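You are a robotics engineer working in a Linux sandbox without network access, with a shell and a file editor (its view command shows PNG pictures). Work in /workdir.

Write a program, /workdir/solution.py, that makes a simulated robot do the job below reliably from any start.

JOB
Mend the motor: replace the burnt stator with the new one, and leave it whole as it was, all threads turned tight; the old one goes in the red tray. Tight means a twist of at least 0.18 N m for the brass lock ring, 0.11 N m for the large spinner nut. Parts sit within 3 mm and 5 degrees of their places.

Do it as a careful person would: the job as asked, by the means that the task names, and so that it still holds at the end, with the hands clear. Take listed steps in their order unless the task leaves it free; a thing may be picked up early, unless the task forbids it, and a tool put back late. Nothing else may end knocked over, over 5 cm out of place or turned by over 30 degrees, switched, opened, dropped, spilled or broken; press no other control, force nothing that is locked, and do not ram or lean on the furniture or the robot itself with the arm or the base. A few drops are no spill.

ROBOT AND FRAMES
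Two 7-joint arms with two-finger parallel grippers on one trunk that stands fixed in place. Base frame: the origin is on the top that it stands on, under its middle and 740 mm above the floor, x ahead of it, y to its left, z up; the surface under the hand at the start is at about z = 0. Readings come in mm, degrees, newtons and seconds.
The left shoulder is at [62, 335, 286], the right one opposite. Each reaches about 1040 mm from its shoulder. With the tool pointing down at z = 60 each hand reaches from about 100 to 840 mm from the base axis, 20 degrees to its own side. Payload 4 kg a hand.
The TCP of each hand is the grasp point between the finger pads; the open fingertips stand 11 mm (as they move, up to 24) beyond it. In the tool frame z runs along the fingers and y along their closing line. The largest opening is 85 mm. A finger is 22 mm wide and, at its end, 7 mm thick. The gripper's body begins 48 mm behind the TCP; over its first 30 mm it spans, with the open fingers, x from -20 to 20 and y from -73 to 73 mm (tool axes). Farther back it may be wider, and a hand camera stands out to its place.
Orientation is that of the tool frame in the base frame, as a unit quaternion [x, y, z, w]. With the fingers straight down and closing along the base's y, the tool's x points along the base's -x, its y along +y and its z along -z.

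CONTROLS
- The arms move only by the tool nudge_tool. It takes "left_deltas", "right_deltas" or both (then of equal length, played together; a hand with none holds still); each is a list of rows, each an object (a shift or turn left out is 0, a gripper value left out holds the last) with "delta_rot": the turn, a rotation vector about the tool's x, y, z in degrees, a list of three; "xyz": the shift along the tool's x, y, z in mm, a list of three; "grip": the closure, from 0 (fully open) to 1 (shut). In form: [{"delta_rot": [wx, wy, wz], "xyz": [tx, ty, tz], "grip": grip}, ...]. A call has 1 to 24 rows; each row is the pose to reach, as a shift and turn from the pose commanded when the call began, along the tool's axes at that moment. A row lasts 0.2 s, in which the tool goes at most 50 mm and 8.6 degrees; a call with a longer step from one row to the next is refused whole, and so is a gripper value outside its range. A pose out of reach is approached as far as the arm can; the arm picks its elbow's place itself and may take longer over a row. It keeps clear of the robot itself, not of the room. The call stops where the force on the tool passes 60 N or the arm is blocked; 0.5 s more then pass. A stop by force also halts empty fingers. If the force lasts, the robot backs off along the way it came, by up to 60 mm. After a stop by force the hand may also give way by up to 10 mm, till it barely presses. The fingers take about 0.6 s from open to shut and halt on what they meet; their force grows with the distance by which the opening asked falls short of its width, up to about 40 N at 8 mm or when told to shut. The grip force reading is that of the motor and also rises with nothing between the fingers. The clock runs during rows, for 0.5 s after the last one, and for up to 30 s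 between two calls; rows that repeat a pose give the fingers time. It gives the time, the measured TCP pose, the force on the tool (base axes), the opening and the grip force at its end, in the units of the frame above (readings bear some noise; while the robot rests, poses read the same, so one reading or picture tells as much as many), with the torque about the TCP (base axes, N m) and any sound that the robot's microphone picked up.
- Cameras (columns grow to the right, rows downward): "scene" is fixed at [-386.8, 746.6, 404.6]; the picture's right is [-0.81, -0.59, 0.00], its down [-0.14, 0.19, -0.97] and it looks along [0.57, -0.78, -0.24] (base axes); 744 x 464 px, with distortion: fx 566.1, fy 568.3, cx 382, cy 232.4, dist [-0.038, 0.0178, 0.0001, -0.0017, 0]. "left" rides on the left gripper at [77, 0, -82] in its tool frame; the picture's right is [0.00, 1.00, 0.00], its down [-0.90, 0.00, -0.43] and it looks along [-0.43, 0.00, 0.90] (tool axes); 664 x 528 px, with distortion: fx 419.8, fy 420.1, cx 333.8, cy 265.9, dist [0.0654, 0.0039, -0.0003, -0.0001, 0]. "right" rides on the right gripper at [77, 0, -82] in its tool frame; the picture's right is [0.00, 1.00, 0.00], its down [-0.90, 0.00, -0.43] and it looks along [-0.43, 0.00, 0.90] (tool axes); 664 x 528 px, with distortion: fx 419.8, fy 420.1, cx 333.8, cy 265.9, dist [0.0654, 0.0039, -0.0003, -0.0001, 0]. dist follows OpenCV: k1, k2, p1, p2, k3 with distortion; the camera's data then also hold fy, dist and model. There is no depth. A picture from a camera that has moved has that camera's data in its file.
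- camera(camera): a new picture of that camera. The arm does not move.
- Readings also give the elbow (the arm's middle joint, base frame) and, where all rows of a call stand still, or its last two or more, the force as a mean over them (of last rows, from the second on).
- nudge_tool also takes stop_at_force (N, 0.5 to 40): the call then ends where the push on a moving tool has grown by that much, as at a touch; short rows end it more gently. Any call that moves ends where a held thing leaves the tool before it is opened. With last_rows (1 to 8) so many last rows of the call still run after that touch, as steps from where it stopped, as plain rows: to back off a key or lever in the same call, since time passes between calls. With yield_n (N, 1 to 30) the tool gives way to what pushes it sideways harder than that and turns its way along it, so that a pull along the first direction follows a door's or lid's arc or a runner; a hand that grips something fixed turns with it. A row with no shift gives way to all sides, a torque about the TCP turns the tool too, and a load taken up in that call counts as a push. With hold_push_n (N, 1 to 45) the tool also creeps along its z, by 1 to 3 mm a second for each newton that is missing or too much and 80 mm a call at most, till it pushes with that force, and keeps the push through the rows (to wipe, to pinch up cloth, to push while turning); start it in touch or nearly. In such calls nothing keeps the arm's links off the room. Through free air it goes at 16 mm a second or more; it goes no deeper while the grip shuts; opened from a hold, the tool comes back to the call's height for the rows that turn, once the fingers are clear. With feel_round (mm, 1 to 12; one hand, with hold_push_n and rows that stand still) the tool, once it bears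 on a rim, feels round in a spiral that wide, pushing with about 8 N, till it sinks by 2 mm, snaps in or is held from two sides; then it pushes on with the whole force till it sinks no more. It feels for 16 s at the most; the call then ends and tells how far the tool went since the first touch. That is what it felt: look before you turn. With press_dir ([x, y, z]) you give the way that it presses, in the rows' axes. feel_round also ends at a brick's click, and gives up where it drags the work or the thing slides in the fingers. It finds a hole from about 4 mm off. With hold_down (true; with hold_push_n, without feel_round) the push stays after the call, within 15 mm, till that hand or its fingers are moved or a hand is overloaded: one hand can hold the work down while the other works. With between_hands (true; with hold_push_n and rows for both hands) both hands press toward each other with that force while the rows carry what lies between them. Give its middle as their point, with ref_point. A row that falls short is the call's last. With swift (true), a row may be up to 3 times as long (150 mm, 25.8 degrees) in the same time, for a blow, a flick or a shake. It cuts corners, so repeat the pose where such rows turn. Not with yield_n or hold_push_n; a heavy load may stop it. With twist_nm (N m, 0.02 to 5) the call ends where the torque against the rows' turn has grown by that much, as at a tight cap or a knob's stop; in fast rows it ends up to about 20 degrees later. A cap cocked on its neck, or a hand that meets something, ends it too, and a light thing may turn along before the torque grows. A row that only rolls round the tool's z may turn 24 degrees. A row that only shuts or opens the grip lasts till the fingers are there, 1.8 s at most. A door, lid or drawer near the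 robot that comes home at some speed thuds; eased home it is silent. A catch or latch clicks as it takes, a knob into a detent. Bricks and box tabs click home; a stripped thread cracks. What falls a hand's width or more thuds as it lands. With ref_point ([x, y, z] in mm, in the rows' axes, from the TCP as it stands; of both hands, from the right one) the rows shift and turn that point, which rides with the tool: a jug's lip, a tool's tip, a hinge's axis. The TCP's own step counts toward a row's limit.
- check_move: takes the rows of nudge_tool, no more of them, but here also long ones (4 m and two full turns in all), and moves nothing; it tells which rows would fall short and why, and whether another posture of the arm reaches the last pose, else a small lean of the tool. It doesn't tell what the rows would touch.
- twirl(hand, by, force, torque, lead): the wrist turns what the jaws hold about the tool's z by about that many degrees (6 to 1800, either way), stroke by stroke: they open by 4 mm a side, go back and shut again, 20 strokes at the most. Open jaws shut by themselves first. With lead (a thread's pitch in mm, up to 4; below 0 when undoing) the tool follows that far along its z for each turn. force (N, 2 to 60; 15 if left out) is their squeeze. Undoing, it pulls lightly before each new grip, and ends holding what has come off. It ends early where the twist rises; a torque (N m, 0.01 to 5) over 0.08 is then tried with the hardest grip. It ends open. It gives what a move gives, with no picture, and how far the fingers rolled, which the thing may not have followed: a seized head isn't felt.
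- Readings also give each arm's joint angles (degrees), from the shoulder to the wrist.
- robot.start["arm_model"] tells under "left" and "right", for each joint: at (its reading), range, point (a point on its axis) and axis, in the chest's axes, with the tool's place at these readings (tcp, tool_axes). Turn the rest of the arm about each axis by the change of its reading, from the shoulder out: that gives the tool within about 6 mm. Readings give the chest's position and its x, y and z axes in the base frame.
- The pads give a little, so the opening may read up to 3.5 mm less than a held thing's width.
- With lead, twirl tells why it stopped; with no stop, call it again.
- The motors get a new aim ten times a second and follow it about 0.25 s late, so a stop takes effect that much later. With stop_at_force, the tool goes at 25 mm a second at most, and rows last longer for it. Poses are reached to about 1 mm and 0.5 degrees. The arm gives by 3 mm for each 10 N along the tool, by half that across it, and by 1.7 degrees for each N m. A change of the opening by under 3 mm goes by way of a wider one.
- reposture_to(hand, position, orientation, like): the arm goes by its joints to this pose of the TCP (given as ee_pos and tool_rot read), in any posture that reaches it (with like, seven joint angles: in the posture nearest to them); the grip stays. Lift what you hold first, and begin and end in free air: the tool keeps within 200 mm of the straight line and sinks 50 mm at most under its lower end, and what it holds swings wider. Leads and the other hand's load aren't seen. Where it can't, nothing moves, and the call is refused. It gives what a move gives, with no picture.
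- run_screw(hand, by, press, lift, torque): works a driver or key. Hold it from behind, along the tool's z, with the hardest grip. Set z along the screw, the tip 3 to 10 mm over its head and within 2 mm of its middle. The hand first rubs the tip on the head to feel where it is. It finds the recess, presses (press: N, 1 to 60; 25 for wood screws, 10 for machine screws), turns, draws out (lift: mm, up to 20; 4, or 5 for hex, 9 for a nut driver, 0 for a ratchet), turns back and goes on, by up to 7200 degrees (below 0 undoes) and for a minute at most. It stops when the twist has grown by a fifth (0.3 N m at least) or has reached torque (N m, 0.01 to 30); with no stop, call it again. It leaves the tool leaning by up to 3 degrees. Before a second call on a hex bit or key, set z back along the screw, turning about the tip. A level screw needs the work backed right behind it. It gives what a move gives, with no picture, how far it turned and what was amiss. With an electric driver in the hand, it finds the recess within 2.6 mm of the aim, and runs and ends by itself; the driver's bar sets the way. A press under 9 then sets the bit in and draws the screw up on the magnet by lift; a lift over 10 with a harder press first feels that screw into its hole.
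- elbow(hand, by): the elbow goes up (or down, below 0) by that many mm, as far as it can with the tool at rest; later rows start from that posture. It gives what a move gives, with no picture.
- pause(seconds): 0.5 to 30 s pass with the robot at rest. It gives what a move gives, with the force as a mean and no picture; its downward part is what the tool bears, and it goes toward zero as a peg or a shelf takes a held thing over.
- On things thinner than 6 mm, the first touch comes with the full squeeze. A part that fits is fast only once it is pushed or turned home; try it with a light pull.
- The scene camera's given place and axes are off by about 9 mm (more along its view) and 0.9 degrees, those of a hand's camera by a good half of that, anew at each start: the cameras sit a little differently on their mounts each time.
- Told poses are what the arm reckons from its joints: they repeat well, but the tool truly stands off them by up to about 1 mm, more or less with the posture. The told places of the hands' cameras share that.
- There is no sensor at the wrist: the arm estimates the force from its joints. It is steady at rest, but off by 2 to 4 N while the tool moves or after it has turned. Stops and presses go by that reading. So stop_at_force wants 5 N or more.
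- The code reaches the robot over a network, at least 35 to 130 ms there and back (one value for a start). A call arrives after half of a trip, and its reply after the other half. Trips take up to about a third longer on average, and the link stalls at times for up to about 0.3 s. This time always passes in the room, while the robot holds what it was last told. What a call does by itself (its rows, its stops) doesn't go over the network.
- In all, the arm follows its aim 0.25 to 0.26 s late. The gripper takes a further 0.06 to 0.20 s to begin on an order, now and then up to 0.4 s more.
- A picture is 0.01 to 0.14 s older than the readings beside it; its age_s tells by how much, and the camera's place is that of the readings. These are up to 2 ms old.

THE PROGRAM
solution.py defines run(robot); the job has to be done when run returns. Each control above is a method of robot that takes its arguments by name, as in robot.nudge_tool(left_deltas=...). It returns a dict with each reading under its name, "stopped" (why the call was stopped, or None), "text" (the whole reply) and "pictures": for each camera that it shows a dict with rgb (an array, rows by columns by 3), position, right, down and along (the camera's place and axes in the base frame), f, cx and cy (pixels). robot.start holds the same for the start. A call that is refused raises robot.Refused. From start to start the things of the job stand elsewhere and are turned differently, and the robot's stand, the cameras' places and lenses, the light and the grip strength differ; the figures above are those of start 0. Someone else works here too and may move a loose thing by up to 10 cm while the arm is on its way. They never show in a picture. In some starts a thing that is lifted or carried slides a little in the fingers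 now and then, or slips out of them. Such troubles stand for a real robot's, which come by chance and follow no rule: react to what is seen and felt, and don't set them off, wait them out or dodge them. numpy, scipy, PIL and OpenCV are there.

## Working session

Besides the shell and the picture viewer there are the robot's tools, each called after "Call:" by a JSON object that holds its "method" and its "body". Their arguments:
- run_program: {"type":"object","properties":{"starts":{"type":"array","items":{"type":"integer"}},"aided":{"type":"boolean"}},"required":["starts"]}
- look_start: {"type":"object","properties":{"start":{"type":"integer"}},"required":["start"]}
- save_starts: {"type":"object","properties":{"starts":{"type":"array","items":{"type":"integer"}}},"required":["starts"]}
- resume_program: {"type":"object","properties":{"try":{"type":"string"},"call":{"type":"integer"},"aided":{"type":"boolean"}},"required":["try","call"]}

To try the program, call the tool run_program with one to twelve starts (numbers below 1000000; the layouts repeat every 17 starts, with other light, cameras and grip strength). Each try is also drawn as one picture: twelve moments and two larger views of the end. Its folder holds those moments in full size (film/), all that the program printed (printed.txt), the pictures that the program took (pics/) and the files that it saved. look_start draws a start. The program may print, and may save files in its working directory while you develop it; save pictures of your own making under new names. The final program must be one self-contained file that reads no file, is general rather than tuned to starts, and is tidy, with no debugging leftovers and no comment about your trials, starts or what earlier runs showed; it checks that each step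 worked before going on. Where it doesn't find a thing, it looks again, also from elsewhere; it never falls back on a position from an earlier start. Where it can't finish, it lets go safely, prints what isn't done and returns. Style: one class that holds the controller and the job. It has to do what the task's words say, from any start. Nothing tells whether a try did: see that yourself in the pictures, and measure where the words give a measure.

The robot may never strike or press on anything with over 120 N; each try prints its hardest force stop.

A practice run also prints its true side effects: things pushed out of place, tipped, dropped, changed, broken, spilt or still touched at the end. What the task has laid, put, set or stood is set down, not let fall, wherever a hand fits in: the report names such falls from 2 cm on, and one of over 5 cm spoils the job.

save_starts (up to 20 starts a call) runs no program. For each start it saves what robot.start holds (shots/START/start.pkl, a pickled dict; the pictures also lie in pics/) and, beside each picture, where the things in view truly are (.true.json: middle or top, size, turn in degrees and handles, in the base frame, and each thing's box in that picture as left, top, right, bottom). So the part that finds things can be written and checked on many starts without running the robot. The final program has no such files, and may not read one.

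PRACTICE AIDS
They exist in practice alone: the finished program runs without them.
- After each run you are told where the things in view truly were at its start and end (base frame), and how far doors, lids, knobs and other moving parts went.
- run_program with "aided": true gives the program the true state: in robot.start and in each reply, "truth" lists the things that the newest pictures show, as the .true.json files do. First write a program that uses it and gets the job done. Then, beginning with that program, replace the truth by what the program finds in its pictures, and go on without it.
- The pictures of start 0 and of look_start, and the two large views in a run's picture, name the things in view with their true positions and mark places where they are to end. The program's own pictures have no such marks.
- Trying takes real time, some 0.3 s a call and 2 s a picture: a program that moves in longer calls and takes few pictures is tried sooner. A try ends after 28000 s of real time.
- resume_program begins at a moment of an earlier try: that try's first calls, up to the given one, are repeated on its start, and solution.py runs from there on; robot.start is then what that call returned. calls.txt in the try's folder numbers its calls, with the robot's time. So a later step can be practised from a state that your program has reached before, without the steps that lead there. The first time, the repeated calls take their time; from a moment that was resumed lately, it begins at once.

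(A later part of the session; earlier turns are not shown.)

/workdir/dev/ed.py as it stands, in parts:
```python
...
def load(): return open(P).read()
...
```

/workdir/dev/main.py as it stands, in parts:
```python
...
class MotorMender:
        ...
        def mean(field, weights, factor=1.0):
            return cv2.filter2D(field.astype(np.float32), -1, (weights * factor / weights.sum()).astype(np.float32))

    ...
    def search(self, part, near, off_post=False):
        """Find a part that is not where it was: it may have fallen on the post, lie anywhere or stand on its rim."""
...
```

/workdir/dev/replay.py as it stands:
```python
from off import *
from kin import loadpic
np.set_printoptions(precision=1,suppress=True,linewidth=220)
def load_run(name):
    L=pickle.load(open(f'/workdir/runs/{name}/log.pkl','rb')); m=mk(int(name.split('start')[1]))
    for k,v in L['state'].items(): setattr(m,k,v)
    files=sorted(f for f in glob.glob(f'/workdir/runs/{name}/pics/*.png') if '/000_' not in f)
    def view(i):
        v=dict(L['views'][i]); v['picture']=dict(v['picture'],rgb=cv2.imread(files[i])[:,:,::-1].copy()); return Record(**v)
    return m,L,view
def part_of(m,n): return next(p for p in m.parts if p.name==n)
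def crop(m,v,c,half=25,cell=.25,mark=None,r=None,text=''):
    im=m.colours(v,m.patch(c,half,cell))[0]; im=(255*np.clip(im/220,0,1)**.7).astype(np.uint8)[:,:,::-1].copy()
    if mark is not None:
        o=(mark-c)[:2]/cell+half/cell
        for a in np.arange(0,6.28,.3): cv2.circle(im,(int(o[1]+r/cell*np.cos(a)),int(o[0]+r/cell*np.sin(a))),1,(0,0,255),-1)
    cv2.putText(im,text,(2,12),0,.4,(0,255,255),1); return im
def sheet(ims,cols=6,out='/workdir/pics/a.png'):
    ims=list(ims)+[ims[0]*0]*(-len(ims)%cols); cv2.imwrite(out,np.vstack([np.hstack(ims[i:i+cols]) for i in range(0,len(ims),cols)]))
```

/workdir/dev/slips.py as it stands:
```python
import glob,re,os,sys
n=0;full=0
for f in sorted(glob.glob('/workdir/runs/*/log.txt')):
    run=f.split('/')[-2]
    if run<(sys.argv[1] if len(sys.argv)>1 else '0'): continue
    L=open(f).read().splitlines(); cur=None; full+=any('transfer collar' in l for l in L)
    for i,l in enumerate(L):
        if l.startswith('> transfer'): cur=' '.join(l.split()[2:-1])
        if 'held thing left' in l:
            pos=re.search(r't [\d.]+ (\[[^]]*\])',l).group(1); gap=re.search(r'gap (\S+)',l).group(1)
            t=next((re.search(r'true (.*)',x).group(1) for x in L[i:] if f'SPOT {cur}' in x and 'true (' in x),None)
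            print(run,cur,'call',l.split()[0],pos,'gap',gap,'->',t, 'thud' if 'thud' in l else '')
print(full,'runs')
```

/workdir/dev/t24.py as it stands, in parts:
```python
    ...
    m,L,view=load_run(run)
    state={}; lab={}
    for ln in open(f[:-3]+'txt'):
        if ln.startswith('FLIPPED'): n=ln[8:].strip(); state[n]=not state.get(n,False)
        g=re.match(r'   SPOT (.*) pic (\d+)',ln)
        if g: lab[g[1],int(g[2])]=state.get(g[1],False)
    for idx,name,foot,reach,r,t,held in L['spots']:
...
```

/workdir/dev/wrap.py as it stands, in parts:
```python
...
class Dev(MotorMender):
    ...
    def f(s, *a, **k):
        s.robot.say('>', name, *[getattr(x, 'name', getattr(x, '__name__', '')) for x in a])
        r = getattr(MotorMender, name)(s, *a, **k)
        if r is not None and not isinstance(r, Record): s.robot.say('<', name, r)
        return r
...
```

View /workdir/pics/a.png

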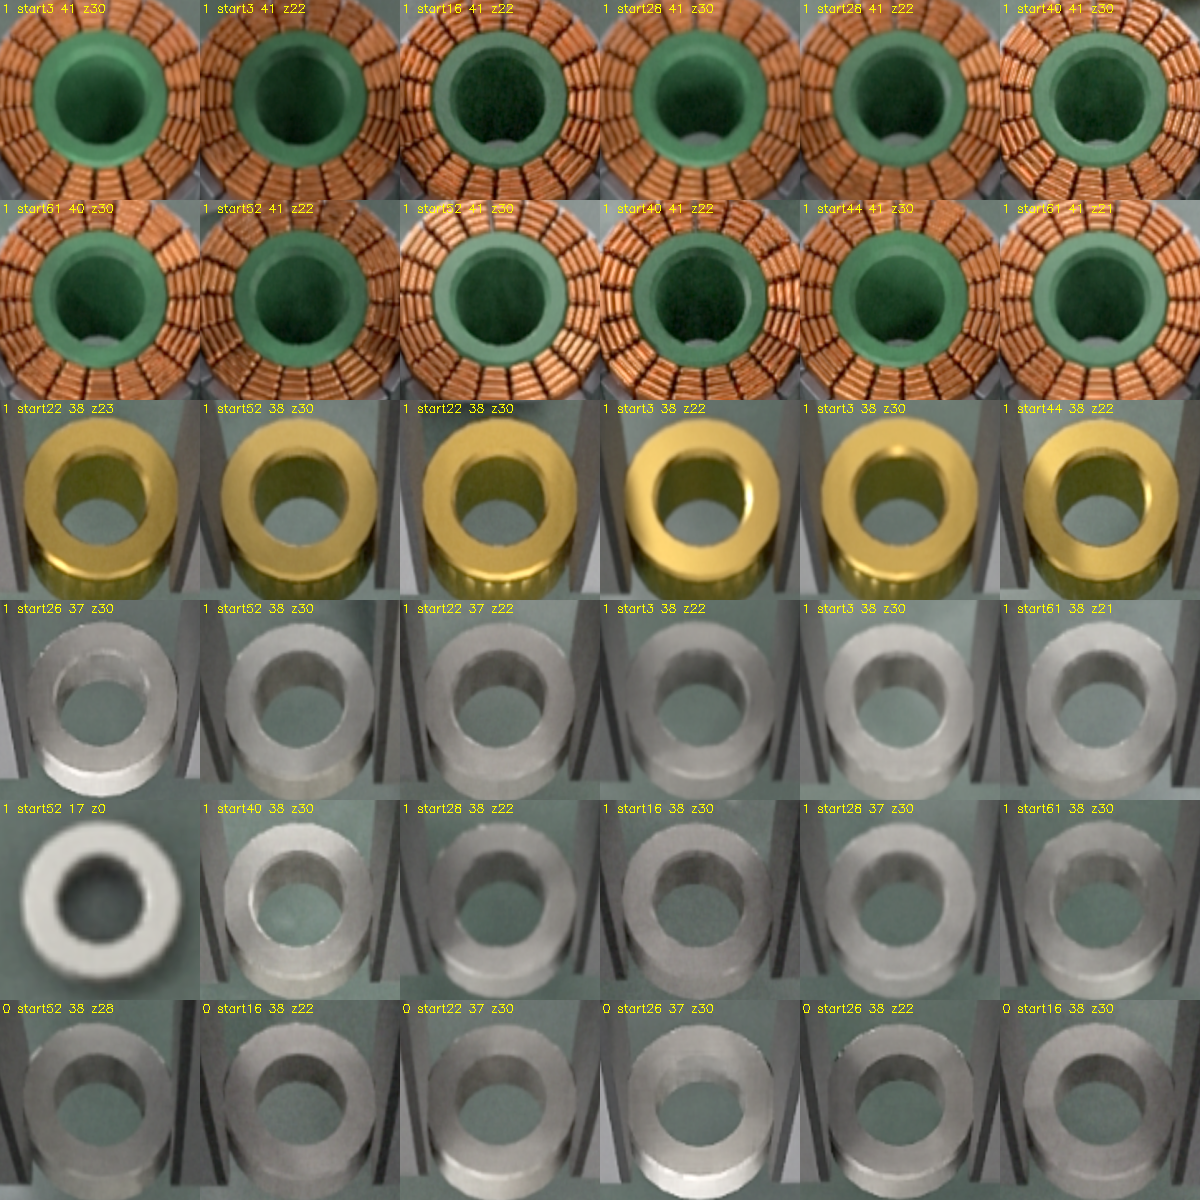

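```bash
cd /workdir/dev; for r in 22 26; do echo == $r; awk '/^> turn_over/{n++} n>=1&&n<=2&&!skip{print} /^> put_aside/{skip=1} /^FLIP /{skip=0}' ../runs/036_start$r/log.txt | grep -v "best_pose\|camera" | head -44 | cut -c1-290 | sed 's/ gf [0-9.]*//; s/ Tz [-0-9.]*//'; done
```

```text
== 22
> turn_over
140 nudge l 15  t 269.5 [276.4, -145.3, 134.9] az -24.8 F [-0.2, 0.7, -1.7] gap 0.0 q [78, 39, 22, 87, -17, 57, -27] stopped in row 10 (left hand): the held thing left the tool; the commanded pose is now the measured one
FLIPPED new stator
> search new stator 
141 nudge l 2  t 270.6 [276.0, -143.8, 147.9] az -25.0 F [0.4, 0.4, -0.7] gap 0.0 q [79, 38, 22, 85, -16, 60, -28]
142 nudge l 1  t 271.9 [276.0, -144.0, 147.9] az -25.0 F [0.1, 0.4, -1.3] gap 85.1 q [79, 38, 22, 85, -16, 60, -28]
143 nudge l 7  t 274.4 [275.9, -144.1, 198.6] az -65.3 F [-1.0, 0.5, -1.1] gap 85.1 q [72, 34, 12, 80, -7, 67, 6]
   SPOT new stator pic 23 exp [ 308.4 -214.7    0. ] reach 250 d [-45.3  56.9] true ([263.0, -158.0, 9.0], 0.0, 'tilt', 0, 'yaw', 69.0)
   SPOT new stator pic 23 exp [ 263.1 -157.8    0. ] reach 10 d [-0.1 -0. ] true ([263.0, -158.0, 9.0], 0.0, 'tilt', 0, 'yaw', 69.0)
> pick_loose new stator
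145 nudge l 1  t 276.4 [275.9, -144.0, 198.2] az -65.3 F [-1.2, 0.2, -0.7] gap 54.4 q [72, 34, 12, 80, -7, 67, 6]
146 nudge l 6  t 278.5 [262.5, -156.5, 107.4] az -87.2 F [-2.6, 0.5, -0.7] gap 54.4 q [71, 41, 7, 86, -5, 54, 24]
   SPOT new stator pic 24 exp [ 263.  -157.8    0. ] reach 14 d [ 0.3 -0.3] true ([263.0, -158.0, 9.0], 0.0, 'tilt', 0, 'yaw', 69.0)
148 nudge l 6  t 280.6 [262.6, -157.6, 44.4] az -87.2 F [-0.5, 1.7, -1.5] gap 54.4 q [70, 47, 6, 88, -6, 46, 24]
149 nudge l 10 {'stop_at_force': 12} t 283.2 [262.5, -157.3, 23.0] az -87.2 F [0.2, -0.8, 0.5] gap 54.4 q [70, 49, 5, 89, -6, 43, 25]
150 nudge l 1  t 284.6 [262.6, -157.3, 23.5] az -87.2 F [0.2, -0.2, 0.4] gap 39.6 q [70, 49, 5, 89, -6, 43, 24]
   SPOT new stator pic 25 exp [ 263.3 -158.1    0. ] reach 8 d [-1.1  0.2] true ([262.0, -158.0, 9.0], 0.0, 'tilt', 0, 'yaw', 69.0)
152 nudge l 4  t 286.2 [263.0, -157.8, 45.6] az -87.2 F [1.2, -1.8, -1.8] gap 39.6 q [70, 46, 5, 88, -5, 46, 24]
< pick_loose True
> upside_down
   SPOT new stator pic 26 exp [ 263.7 -158.6   22.1] reach 10 d [-1.1  0.3] true ([263.0, -158.0, 31.0], 22.0, 'tilt', 0, 'yaw', 69.0)
< upside_down False
154 nudge l 14  t 290.2 [261.6, -158.2, 52.7] az 2.7 F [-1.5, 0.1, -1.6] gap 39.6 q [85, 48, 30, 89, -29, 51, -47]
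> upside_down
   SPOT new stator pic 27 exp [ 262.5 -157.5   29.2] reach 10 d [-0.2 -0.8] true ([262.0, -158.0, 38.0], 29.0, 'tilt', 0, 'yaw', 159.0)
< upside_down False
> put_aside
> pick_loose new stator
177 nudge l 4  t 330.4 [272.0, -41.3, 109.8] az -149.4 F [0.5, -1.3, 0.5] gap 54.0 q [53, 31, -10, 106, 8, 44, 82]
   SPOT new stator pic 34 exp [278.2 -37.6  -0. ] reach 14 d [-0.1 -0.2] true ([278.0, -38.0, 9.0], 0.0, 'tilt', 0, 'yaw', 96.0)
179 nudge l 6  t 332.4 [272.1, -40.9, 45.4] az -149.5 F [-0.1, -1.0, 0.8] gap 54.0 q [55, 38, -8, 109, 9, 34, 81]
180 nudge l 10 {'stop_at_force': 12} t 335.0 [271.9, -41.1, 24.4] az -149.5 F [-1.2, -1.6, 0.5] gap 53.6 q [55, 41, -7, 110, 10, 30, 80]
181 nudge l 1  t 336.2 [271.9, -41.1, 24.6] az -149.5 F [-2.1, -1.2, -0.5] gap 39.6 q [55, 41, -7, 110, 10, 30, 80]
   SPOT new stator pic 35 exp [278.1 -37.8   0. ] reach 8 d [-0.6  0.4] true ([278.0, -37.0, 9.0], 0.0, 'tilt', 0, 'yaw', 96.0)
183 nudge l 4  t 337.8 [272.0, -41.2, 46.4] az -149.5 F [-1.5, -0.8, -1.7] gap 39.6 q [55, 38, -8, 109, 9, 34, 81]
< pick_loose True
> turn_over
184 nudge l 19  t 342.4 [306.8, -16.6, 247.0] az -28.8 F [-3.4, 4.0, -5.0] gap 39.6 q [72, 20, 24, 95, -9, 67, -17]
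185 nudge l 18  t 346.6 [339.9, 6.8, 435.5] az 89.8 F [-2.4, 2.0, -2.4] gap 39.6 q [81, 19, 51, 65, -15, 102, -125]
186 repos r 0  t 352.4 [339.8, -97.2, 420.6] az 179.9 F [0.4, -2.0, -2.7] gap 85.1 q [2, 17, 22, 132, -77, 105, -119]
187 nudge r 13  t 356.2 [339.7, -37.6, 419.6] az 179.9 F [0.1, -0.5, -4.1] gap 32.4 q [11, 16, 17, 133, -87, 97, -121]
188 nudge r 13  t 359.6 [339.8, -37.8, 419.6] az 179.9 F [0.1, -0.6, -3.9] gap 18.0 q [11, 16, 17, 133, -87, 97, -121]
189 nudge l 1  t 360.9 [340.3, 7.0, 435.5] az 89.8 F [0.3, -0.1, -2.4] gap 85.1 q [80, 19, 51, 65, -16, 102, -125]
190 nudge r 13  t 364.9 [339.8, -37.6, 420.1] az -26.5 F [-1.4, -3.3, -2.8] gap 18.0 q [7, 16, 13, 133, -87, 96, 59]
== 26
> turn_over
194 nudge l 17  t 353.3 [277.4, 44.9, 258.8] az -3.1 F [-1.3, 0.0, -1.6] gap 39.7 q [54, 10, 2, 105, 0, 65, -49]
195 nudge l 15  t 356.8 [340.3, 6.5, 435.6] az 90.0 F [-1.3, 1.3, -0.2] gap 39.7 q [61, 17, 18, 64, -6, 101, -134]
196 repos r 0  t 362.5 [340.3, -97.3, 420.3] az 0.0 F [1.0, -2.4, 2.8] gap 85.1 q [2, 18, 21, 132, -77, 105, -119]
197 nudge r 13  t 366.3 [340.1, -37.3, 419.4] az 0.1 F [1.5, -3.0, 2.5] gap 32.3 q [10, 17, 16, 133, -87, 97, -120]
198 nudge r 13  t 369.8 [339.9, -37.2, 419.8] az 0.0 F [1.2, -3.1, 2.2] gap 17.9 q [10, 17, 16, 133, -87, 97, -120]
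199 nudge l 1  t 371.1 [340.1, 6.9, 435.4] az 90.0 F [0.2, 1.1, 0.8] gap 85.1 q [61, 16, 18, 64, -5, 100, -134]
200 nudge r 13  t 375.1 [340.2, -37.1, 419.7] az 123.8 F [2.7, -0.6, 3.7] gap 17.9 q [6, 16, 12, 133, -87, 96, 60]
201 nudge l 1  t 376.8 [340.7, 7.1, 435.7] az 90.0 F [1.0, 0.4, 0.1] gap 39.7 q [61, 16, 18, 64, -5, 100, -134]
202 nudge r 13  t 380.3 [339.9, -37.0, 419.4] az -90.1 F [3.7, -0.9, 2.5] gap 31.7 q [6, 16, 12, 133, -87, 96, 59]
203 nudge r 13  t 383.5 [339.9, -97.2, 419.9] az -90.1 F [1.8, -0.3, 2.8] gap 31.7 q [-1, 17, 18, 132, -77, 104, 61]
204 repos r 0  t 388.3 [149.8, -650.0, 399.9] az -99.9 F [2.4, -0.6, -0.5] gap 31.7 q [-6, 3, 74, 88, -3, 91, -21]
> put_aside
> pick_loose collar
247 nudge l 12  t 466.4 [214.3, 66.7, 109.4] az -89.0 F [-1.1, -1.1, -0.3] gap 38.7 q [52, 19, -10, 128, 6, 33, 24]
   SPOT collar pic 41 exp [213.7  74.3   0. ] reach 14 d [ 0.1 -0.2] true ([214.0, 75.0, 3.0], 0.0, 'tilt', 0, 'yaw', 136.0)
249 nudge l 6  t 468.4 [213.9, 67.3, 34.4] az -89.1 F [-1.6, -1.8, -0.6] gap 38.7 q [55, 31, -6, 132, 10, 16, 20]
250 nudge l 6 {'stop_at_force': 12} t 470.1 [214.0, 67.3, 24.7] az -89.1 F [0.4, 1.7, -0.6] gap 38.7 q [56, 33, -5, 133, 10, 14, 20]
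251 nudge l 1  t 471.1 [214.0, 67.3, 24.7] az -89.1 F [0.9, 1.3, -0.6] gap 25.3 q [56, 33, -5, 133, 10, 14, 20]
   SPOT collar pic 42 exp [213.8  74.    0. ] reach 8 d [-0.   1.5] true ([214.0, 75.0, 4.0], 0.0, 'tilt', 3, 'yaw', 136.0)
253 nudge l 4  t 472.6 [214.2, 66.8, 46.9] az -89.1 F [-0.2, 0.7, -1.2] gap 25.3 q [54, 29, -6, 132, 9, 19, 20]
< pick_loose True
> turn_over
254 nudge l 17  t 476.8 [276.9, 36.9, 273.0] az 1.3 F [-1.2, 0.2, -0.1] gap 24.0 q [58, 10, 6, 102, -1, 68, -53]
255 nudge l 14  t 480.2 [340.0, 7.1, 441.6] az 90.0 F [-0.7, 0.9, -1.3] gap 23.2 q [63, 17, 22, 63, -6, 102, -133]
256 repos r 0  t 485.9 [340.0, -89.8, 420.1] az 180.0 F [0.7, -3.3, 1.5] gap 31.7 q [3, 17, 21, 132, -78, 104, -119]
257 nudge r 13  t 489.3 [339.5, -29.4, 420.0] az -179.9 F [0.2, -3.6, 2.3] gap 19.5 q [11, 16, 16, 133, -88, 96, -121]
258 nudge r 13  t 492.8 [339.7, -29.5, 420.7] az 90.0 F [0.9, -2.7, 6.0] gap 6.4 q [11, 16, 16, 133, -88, 96, -121]
259 nudge l 1  t 494.0 [339.6, 6.9, 441.8] az 90.0 F [0.4, 0.9, -1.6] gap 85.1 q [63, 16, 22, 63, -6, 101, -134]
260 nudge r 13  t 498.0 [340.5, -29.8, 419.7] az 90.0 F [3.1, -0.4, 2.9] gap 6.1 q [8, 16, 12, 133, -89, 95, 60]
261 nudge l 1  t 499.9 [340.3, 6.9, 441.8] az 90.0 F [2.3, 0.2, 1.0] gap 23.2 q [63, 16, 22, 63, -6, 101, -134]
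262 nudge r 13  t 503.5 [339.9, -29.6, 419.7] az -90.0 F [2.6, -1.1, 3.0] gap 20.0 q [8, 16, 12, 133, -88, 95, 59]
263 nudge r 13  t 506.7 [340.2, -90.2, 420.3] az -90.0 F [3.1, -1.4, 2.6] gap 20.0 q [1, 17, 19, 132, -78, 103, 60]
264 repos r 0  t 511.5 [149.5, -650.5, 400.3] az -100.0 F [1.8, -2.9, -0.7] gap 20.0 q [-7, 2, 73, 88, -2, 91, -21]
> put_aside
> pick_loose collar
288 nudge l 14  t 558.1 [213.7, 68.2, 109.3] az -89.1 F [-1.2, -1.1, 1.5] gap 38.7 q [54, 19, -6, 129, 3, 32, 26]
   SPOT collar pic 49 exp [213.7  74.8   0. ] reach 14 d [ 0.6 -0.5] true ([214.0, 75.0, 3.0], 0.0, 'tilt', 180, 'yaw', 51.0)
290 nudge l 6  t 560.0 [214.5, 67.4, 35.0] az -88.7 F [-0.7, -1.5, 1.7] gap 38.7 q [56, 31, -4, 133, 6, 16, 24]
291 nudge l 6 {'stop_at_force': 12} t 561.8 [214.2, 67.1, 24.7] az -88.7 F [-0.4, 0.8, 0.0] gap 38.7 q [57, 33, -3, 133, 6, 14, 23]
292 nudge l 1  t 562.9 [214.2, 67.1, 24.6] az -88.7 F [-0.3, 0.8, 0.3] gap 24.8 q [57, 33, -3, 133, 6, 14, 23]
   SPOT collar pic 50 exp [214.4  74.3   0. ] reach 8 d [-0.8  0.8] true ([214.0, 75.0, 4.0], 0.0, 'tilt', 177, 'yaw', 51.0)
294 nudge l 4  t 564.4 [214.3, 67.2, 47.2] az -88.6 F [0.2, -0.2, -2.2] gap 24.8 q [56, 29, -4, 132, 6, 19, 24]
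< pick_loose True
```

```bash
cd /workdir/dev; grep -n -A22 -m1 "^FLIP new" ../runs/036_start26/log.txt | cut -c1-290 | sed 's/ gf [0-9.]*//; s/ Tz [-0-9.]*//'; python slips.py 035 | cut -c1-200
```

```text
249:FLIP new stator
250-> pick_loose new stator
251-> best_pose    
252-< best_pose [ 210.3   67.4   24.4 -129.     0. ]
253-160 nudge l 6  t 295.0 [210.6, 67.1, 109.7] az -129.0 F [-0.5, -0.2, -0.2] gap 53.6 q [46, 20, -17, 128, 11, 33, 58]
254-161 camera pic 21
255-   SPOT new stator pic 21 exp [214.7  72.9   0. ] reach 14 d [ 0.1 -0.1] true ([215.0, 73.0, 9.0], 0.0, 'tilt', 0, 'yaw', 32.0)
256-162 nudge l 6  t 296.9 [209.9, 67.4, 45.2] az -129.1 F [0.8, -0.1, 0.5] gap 53.6 q [52, 30, -11, 132, 17, 19, 51]
257-163 nudge l 10 {'stop_at_force': 12} t 299.5 [210.8, 67.0, 24.4] az -129.1 F [-1.4, 0.0, 0.5] gap 53.6 q [54, 33, -8, 133, 19, 14, 50]
258-164 nudge l 1  t 301.0 [210.9, 66.9, 24.5] az -129.1 F [-1.7, -0.4, 0.1] gap 39.2 q [54, 33, -8, 133, 19, 14, 50]
259-165 camera pic 22
260-   SPOT new stator pic 22 exp [214.8  72.7   0. ] reach 8 d [ 0.7 -0.4] true ([216.0, 73.0, 9.0], 0.0, 'tilt', 0, 'yaw', 32.0)
261-166 nudge l 4  t 303.4 [210.8, 67.3, 46.2] az -129.1 F [-1.4, -0.8, -0.7] gap 0.0 q [52, 30, -11, 132, 18, 19, 51] stopped in row 4 (left hand): the held thing left the tool; the commanded pose is now the measured one
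262-< pick_loose False
263-FLIPPED new stator
264-> search new stator 
265-167 nudge l 6  t 305.1 [210.4, 67.2, 150.4] az -129.1 F [-1.1, 0.1, -0.5] gap 0.0 q [42, 14, -21, 125, 8, 42, 60]
266-168 nudge l 1  t 306.5 [210.4, 67.2, 150.1] az -129.1 F [-0.8, -0.2, -0.6] gap 85.1 q [42, 14, -21, 125, 8, 42, 60]
267-> best_pose   
268-< best_pose [210.8  67.3 200.  -60.1   0. ]
269-169 nudge l 11  t 309.8 [210.4, 67.1, 200.3] az -59.9 F [-1.7, -2.1, -1.0] gap 85.1 q [50, 8, -11, 120, 2, 52, -2]
270-170 camera pic 23
271-   SPOT new stator pic 23 exp [249.2   0.4   0. ] reach 252 d [-33.2  71. ] true ([215.0, 72.0, 9.0], 0.0, 'tilt', 0, 'yaw', 37.0)
036_start22 new stator call 140 [276.4, -145.3, 134.9] gap 0.0 -> ([263.0, -158.0, 9.0], 0.0, 'tilt', 0, 'yaw', 69.0) 
036_start22 new stator call 156 [133.0, -230.6, 45.0] gap 0.0 -> ([177.0, -207.0, 9.0], 0.0, 'tilt', 0, 'yaw', -174.0) 
036_start26 new stator call 166 [210.8, 67.3, 46.2] gap 0.0 -> ([215.0, 72.0, 9.0], 0.0, 'tilt', 0, 'yaw', 37.0) 
036_start40 new stator call 255 [109.7, -49.9, 105.8] gap 0.0 -> ([103.0, -121.0, 20.0], -6.0, 'tilt', 46, 'yaw', 139.0) 
036_start52 collar call 247 [161.8, -199.1, 46.9] gap 0.0 -> ([164.0, -192.0, 3.0], 0.0, 'tilt', 180, 'yaw', -51.0) 
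12 runs
```

```bash
cd /workdir/dev; export OMP_NUM_THREADS=1; python - <<'E'
s=open('t24.py').read()
s=s.replace("""        if ln.startswith('FLIPPED'): n=ln[8:].strip(); state[n]=not state.get(n,False)
""","""        if ln.startswith('> pick_loose'): n=ln[13:].strip(); turning=False
        if ln.startswith('> turn_over'): turning=True
        if ln.startswith('> put_aside') and turning: state[n]=not state.get(n,False); turning=False
""").replace("state={}; lab={}","state={}; lab={}; turning=False").replace("""        if g: lab""","""        if g and "'tilt'" in ln: state[g[1]]=int(re.search(r"'tilt', (\\d+)",ln)[1])>90
        if g: lab""")
open('t24.py','w').write(s)
E
python t24.py; cat > t25.py <<'E'
import pickle,numpy as np,cv2
from scipy import ndimage
np.set_printoptions(precision=2,suppress=True,linewidth=200)
D=[o for o in pickle.load(open('flipset2.pkl','rb')) if o['held'] and o['z']>15]
B={'new stator':7,'lock ring':7.2,'collar':7.5}
def g(o,a0,r,w=40,h=.3):
    R=B[o['name']]+np.array([r-h,r+h])
    A=np.radians(a0+np.arange(-w,w+1,3))[:,None]
    im=np.log(o['im'].astype(np.float32)+12)
    P=cv2.remap(im,(160+R*10*np.sin(A)).astype(np.float32),(160+R*10*np.cos(A)).astype(np.float32),cv2.INTER_LINEAR)
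    P=ndimage.gaussian_filter1d(P,2,axis=0)
    return np.linalg.norm(np.diff(P,axis=1),axis=2).mean()
F={'a':lambda o:(g(o,180,-.6)+g(o,180,1.4))/g(o,180,.3),
   'd':lambda o:g(o,0,.7)/g(o,0,-.2),
   'e':lambda o:(g(o,180,-.6)+g(o,180,1.4)+g(o,0,.7))/(g(o,180,.3)+g(o,0,-.2)),
   'f':lambda o:g(o,180,1.4,w=90)/g(o,180,.1,w=90),
   'g':lambda o:g(o,180,1.1,w=120)/g(o,180,.1,w=120),
   'h':lambda o:g(o,180,.8,w=179)/g(o,180,0,w=179),
   'i':lambda o:g(o,180,1.,w=179)/g(o,180,0,w=179),
   }
if __name__=='__main__':
  for k,feat in F.items():
    print(k)
    for n in B:
        u=np.sort([feat(o) for o in D if o['name']==n and not o['flip']]); f=np.sort([feat(o) for o in D if o['name']==n and o['flip']])
        print('  ',n,len(u),len(f),np.median(u).round(2),u[-4:],'|',f[:4],np.median(f).round(2))
E
python t25.py
```

```text
Counter({('new stator', False, False): 76, ('new stator', False, True): 66, ('lock ring', False, False): 61, ('collar', False, False): 60, ('lock ring', False, True): 46, ('collar', False, True): 45, ('collar', True, False): 36, ('collar', True, True): 36, ('lock ring', True, False): 36, ('lock ring', True, True): 36, ('new stator', True, False): 32, ('new stator', True, True): 30})
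a
   new stator 29 14 0.1 [0.73 0.8  0.8  1.16] | [0.26 0.34 0.37 0.37] 1.19
   lock ring 18 18 0.2 [0.23 0.25 0.3  0.37] | [1.08 1.22 1.25 1.26] 1.57
   collar 18 18 1.3 [1.97 2.54 3.68 3.91] | [0.24 0.29 0.29 0.35] 0.57
d
   new stator 29 14 0.04 [0.09 0.1  0.1  0.16] | [0.44 0.46 0.48 0.55] 0.81
   lock ring 18 18 0.25 [0.3  0.33 0.33 0.35] | [0.49 0.61 0.65 0.67] 0.9
   collar 18 18 0.06 [0.13 0.19 0.21 0.5 ] | [0.04 0.12 0.16 0.17] 0.3
e
   new stator 29 14 0.07 [0.12 0.14 0.19 0.29] | [0.43 0.47 0.53 0.58] 0.89
   lock ring 18 18 0.22 [0.25 0.26 0.28 0.3 ] | [0.94 1.02 1.06 1.1 ] 1.27
   collar 18 18 0.53 [0.77 0.95 1.06 1.25] | [0.2  0.27 0.32 0.33] 0.46
f
   new stator 29 14 0.05 [0.14 0.15 0.2  0.24] | [0.14 0.15 0.16 0.2 ] 0.49
   lock ring 18 18 0.03 [0.04 0.04 0.04 0.04] | [0.23 0.33 0.44 0.46] 0.54
   collar 18 18 0.05 [0.08 0.11 0.17 0.93] | [0.03 0.04 0.04 0.04] 0.05
g
   new stator 29 14 0.12 [0.18 0.19 0.22 0.23] | [0.1  0.12 0.12 0.14] 0.24
   lock ring 18 18 0.06 [0.07 0.07 0.07 0.1 ] | [0.38 0.43 0.45 0.46] 0.64
   collar 18 18 0.05 [0.1  0.18 0.22 0.25] | [0.08 0.09 0.09 0.12] 0.17
h
   new stator 29 14 0.26 [0.33 0.33 0.36 0.38] | [0.16 0.17 0.17 0.17] 0.21
   lock ring 18 18 0.14 [0.2  0.2  0.22 0.28] | [0.34 0.38 0.38 0.39] 0.51
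   collar 18 18 0.05 [0.09 0.11 0.13 0.17] | [0.14 0.22 0.29 0.29] 0.4
i
   new stator 29 14 0.11 [0.16 0.16 0.17 0.17] | [0.08 0.09 0.11 0.13] 0.18
   lock ring 18 18 0.08 [0.09 0.09 0.1  0.14] | [0.34 0.35 0.38 0.44] 0.53
   collar 18 18 0.05 [0.07 0.08 0.1  0.14] | [0.1  0.13 0.14 0.14] 0.21
```

```bash
cd /workdir/dev; export OMP_NUM_THREADS=1; cat > t26.py <<'E'
import pickle,numpy as np,cv2,itertools
from scipy import ndimage
np.set_printoptions(precision=2,suppress=True,linewidth=200)
D=[o for o in pickle.load(open('flipset2.pkl','rb')) if o['held']]
D+=[o for o in pickle.load(open('flipset.pkl','rb')) if abs(o['tilt'])<12 and 10<o['obl']<62 and o['z']<12]
B={'new stator':7.0,'lock ring':7.2,'collar':7.5}
offs=np.arange(-15,26)*.1; A=np.radians(np.arange(-180,180,4))[:,None]
for o in D:
    R=B[o['name']]+offs; im=np.log(o['im'].astype(np.float32)+12)
    P=cv2.remap(im,(160+R*10*np.sin(A)).astype(np.float32),(160+R*10*np.cos(A)).astype(np.float32),cv2.INTER_LINEAR)
    o['P']=ndimage.gaussian_filter1d(P,1.5,axis=0,mode='wrap')
res={}
for n in B:
    S=[o for o in D if o['name']==n]; P=np.array([o['P'] for o in S]); fl=np.array([o['flip'] for o in S]); air=np.array([o['z']>15 for o in S])
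    for a0,w,i0,i1,j0,j1,mode in itertools.product((0,180),(30,45,70,100,180),(-6,-4,-2),(0,2,4),(3,4,5,6,7),(9,11,14),(0,1)):
        if j0<i1: continue
        k=np.abs((np.degrees(A[:,0])-a0+180)%360-180)<=w
        e=np.linalg.norm(P[:,k,15+i1]-P[:,k,15+i0],axis=2); c=np.linalg.norm(P[:,k,15+j1]-P[:,k,15+j0],axis=2)
        f=np.log(c.mean(1)/e.mean(1)) if mode==0 else np.log((c/(c+e+.02)).mean(1))
        d=(f[fl].mean()-f[~fl].mean())/(f[fl].std()+f[~fl].std())
        res.setdefault((a0,w,i0,i1,j0,j1,mode),{})[n]=(d,*np.exp([f[~fl].max(),f[~fl&air].max(),f[fl&air].min(),f[fl].min()]))
for n in B:
    print(n)
    for k in sorted(res,key=lambda k:-res[k][n][0])[:4]: print('  ',k,np.array(res[k][n]))
print('joint')
for k in sorted(res,key=lambda k:-min(v[0] for v in res[k].values()))[:6]: print('  ',k,*[np.array(v) for v in res[k].values()])
print('joint, own sector')
best=lambda k,n:max(((res[(0,w)+k][n],w) for w in (30,45,70,100,180)))
ks={k[2:] for k in res}
for k in sorted(ks,key=lambda k:-min(best(k,n)[0][0] for n in B))[:6]: print('  ',k,*[(best(k,n)[1],np.array(best(k,n)[0])) for n in B])
E
time python t26.py
```

```text
new stator
   (0, 70, -6, 4, 4, 11, 0) [3.87 0.11 0.11 0.27 0.27]
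   (0, 70, -6, 4, 4, 14, 0) [3.83 0.11 0.11 0.28 0.25]
   (0, 70, -6, 4, 4, 9, 0) [3.82 0.11 0.11 0.25 0.25]
   (0, 45, -6, 4, 4, 11, 0) [3.76 0.11 0.11 0.25 0.25]
lock ring
   (180, 100, -2, 4, 7, 14, 1) [3.07 0.12 0.11 0.28 0.2 ]
   (180, 70, -2, 4, 7, 14, 1) [3.02 0.14 0.09 0.32 0.23]
   (180, 100, -2, 4, 7, 14, 0) [2.96 0.15 0.12 0.44 0.26]
   (0, 180, -2, 4, 7, 14, 1) [2.92 0.1  0.1  0.26 0.18]
collar
   (180, 100, -2, 0, 6, 9, 0) [2.96 0.45 0.45 0.59 0.53]
   (180, 100, -2, 0, 5, 9, 0) [2.93 0.59 0.59 0.95 0.85]
   (180, 70, -2, 0, 6, 9, 0) [2.91 0.65 0.65 0.72 0.72]
   (180, 70, -2, 0, 7, 9, 0) [2.9  0.4  0.4  0.4  0.33]
joint
   (0, 180, -6, 0, 7, 14, 0) [1.83 0.43 0.43 0.24 0.24] [2.23 0.29 0.29 0.46 0.3 ] [1.84 0.15 0.15 0.11 0.08]
   (180, 180, -6, 0, 7, 14, 0) [1.83 0.43 0.43 0.24 0.24] [2.23 0.29 0.29 0.46 0.3 ] [1.84 0.15 0.15 0.11 0.08]
   (0, 180, -4, 0, 7, 14, 0) [1.78 0.38 0.38 0.25 0.25] [2.29 0.36 0.36 0.51 0.35] [1.74 0.18 0.18 0.15 0.1 ]
   (180, 180, -4, 0, 7, 14, 0) [1.78 0.38 0.38 0.25 0.25] [2.29 0.36 0.36 0.51 0.35] [1.74 0.18 0.18 0.15 0.1 ]
   (0, 100, -6, 0, 4, 9, 1) [3.1  0.27 0.25 0.35 0.35] [2.34 0.25 0.25 0.4  0.28] [1.65 0.25 0.25 0.07 0.06]
   (0, 100, -6, 0, 3, 9, 1) [2.72 0.45 0.34 0.43 0.43] [2.48 0.3  0.3  0.47 0.35] [1.63 0.31 0.31 0.09 0.07]
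joint, own sector
   (-6, 0, 5, 9, 0) (100, array([3.21, 0.14, 0.14, 0.34, 0.34], dtype=float32)) (70, array([2.62, 0.26, 0.26, 0.58, 0.27], dtype=float32)) (180, array([2.69, 0.21, 0.21, 0.12, 0.12], dtype=float32))
   (-6, 0, 5, 11, 0) (100, array([3.22, 0.15, 0.15, 0.38, 0.38], dtype=float32)) (70, array([2.61, 0.29, 0.29, 0.69, 0.3 ], dtype=float32)) (180, array([2.62, 0.24, 0.24, 0.16, 0.16], dtype=float32))
   (-6, 0, 6, 9, 0) (100, array([3.06, 0.11, 0.11, 0.21, 0.21], dtype=float32)) (70, array([2.57, 0.17, 0.17, 0.4 , 0.16], dtype=float32)) (180, array([2.67, 0.13, 0.13, 0.09, 0.09], dtype=float32))
   (-6, 0, 4, 11, 0) (70, array([3.14, 0.2 , 0.2 , 0.6 , 0.6 ], dtype=float32)) (70, array([2.64, 0.41, 0.41, 0.9 , 0.45], dtype=float32)) (180, array([2.55, 0.35, 0.35, 0.19, 0.19], dtype=float32))
   (-4, 0, 5, 9, 0) (100, array([3.23, 0.16, 0.16, 0.39, 0.39], dtype=float32)) (70, array([2.55, 0.32, 0.32, 0.69, 0.28], dtype=float32)) (180, array([2.59, 0.25, 0.25, 0.16, 0.16], dtype=float32))
   (-6, 0, 4, 9, 0) (70, array([3.07, 0.2 , 0.2 , 0.55, 0.55], dtype=float32)) (70, array([2.64, 0.38, 0.38, 0.78, 0.44], dtype=float32)) (180, array([2.54, 0.33, 0.33, 0.15, 0.15], dtype=float32))
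real	0m7.305s
user	0m6.860s
sys	0m0.409s
```

```bash
cd /workdir/dev; export OMP_NUM_THREADS=1; python - <<'E'
exec(open('t26.py').read().split("res={}")[0])
for n in B:
    S=[o for o in D if o['name']==n]; P=np.array([o['P'] for o in S]); fl=np.array([o['flip'] for o in S]); air=np.array([o['z']>15 for o in S])
    for w in (70,100,130,180):
        k=np.abs(np.degrees(A[:,0]))<=w
        e=np.linalg.norm(P[:,k,15+0]-P[:,k,15-4],axis=2); c=np.linalg.norm(P[:,k,15+9]-P[:,k,15+5],axis=2)
        f=c.mean(1)/e.mean(1)
        print(n,w,np.percentile(f[~fl&air],[50,90,100]),'|',np.sort(f[fl&air])[:4],np.median(f[fl&air]).round(2))
E
```

```text
new stator 70 [0.04 0.07 0.13] | [0.42 0.48 0.54 0.69] 1.06
new stator 100 [0.07 0.11 0.16] | [0.39 0.47 0.52 0.61] 0.85
new stator 130 [0.16 0.24 0.26] | [0.36 0.46 0.48 0.5 ] 0.64
new stator 180 [0.47 0.65 0.76] | [0.34 0.37 0.4  0.44] 0.48
lock ring 70 [0.22 0.28 0.32] | [0.69 0.72 0.73 0.81] 1.02
lock ring 100 [0.18 0.24 0.28] | [0.51 0.55 0.56 0.6 ] 0.88
lock ring 130 [0.16 0.27 0.33] | [0.57 0.59 0.59 0.62] 0.9
lock ring 180 [0.25 0.47 0.68] | [0.39 0.45 0.48 0.49] 0.66
collar 70 [0.06 0.19 0.38] | [0.04 0.11 0.15 0.17] 0.3
collar 100 [0.06 0.14 0.27] | [0.07 0.13 0.17 0.17] 0.25
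collar 130 [0.05 0.13 0.24] | [0.11 0.16 0.2  0.2 ] 0.3
collar 180 [0.05 0.11 0.25] | [0.16 0.29 0.38 0.42] 0.53
```

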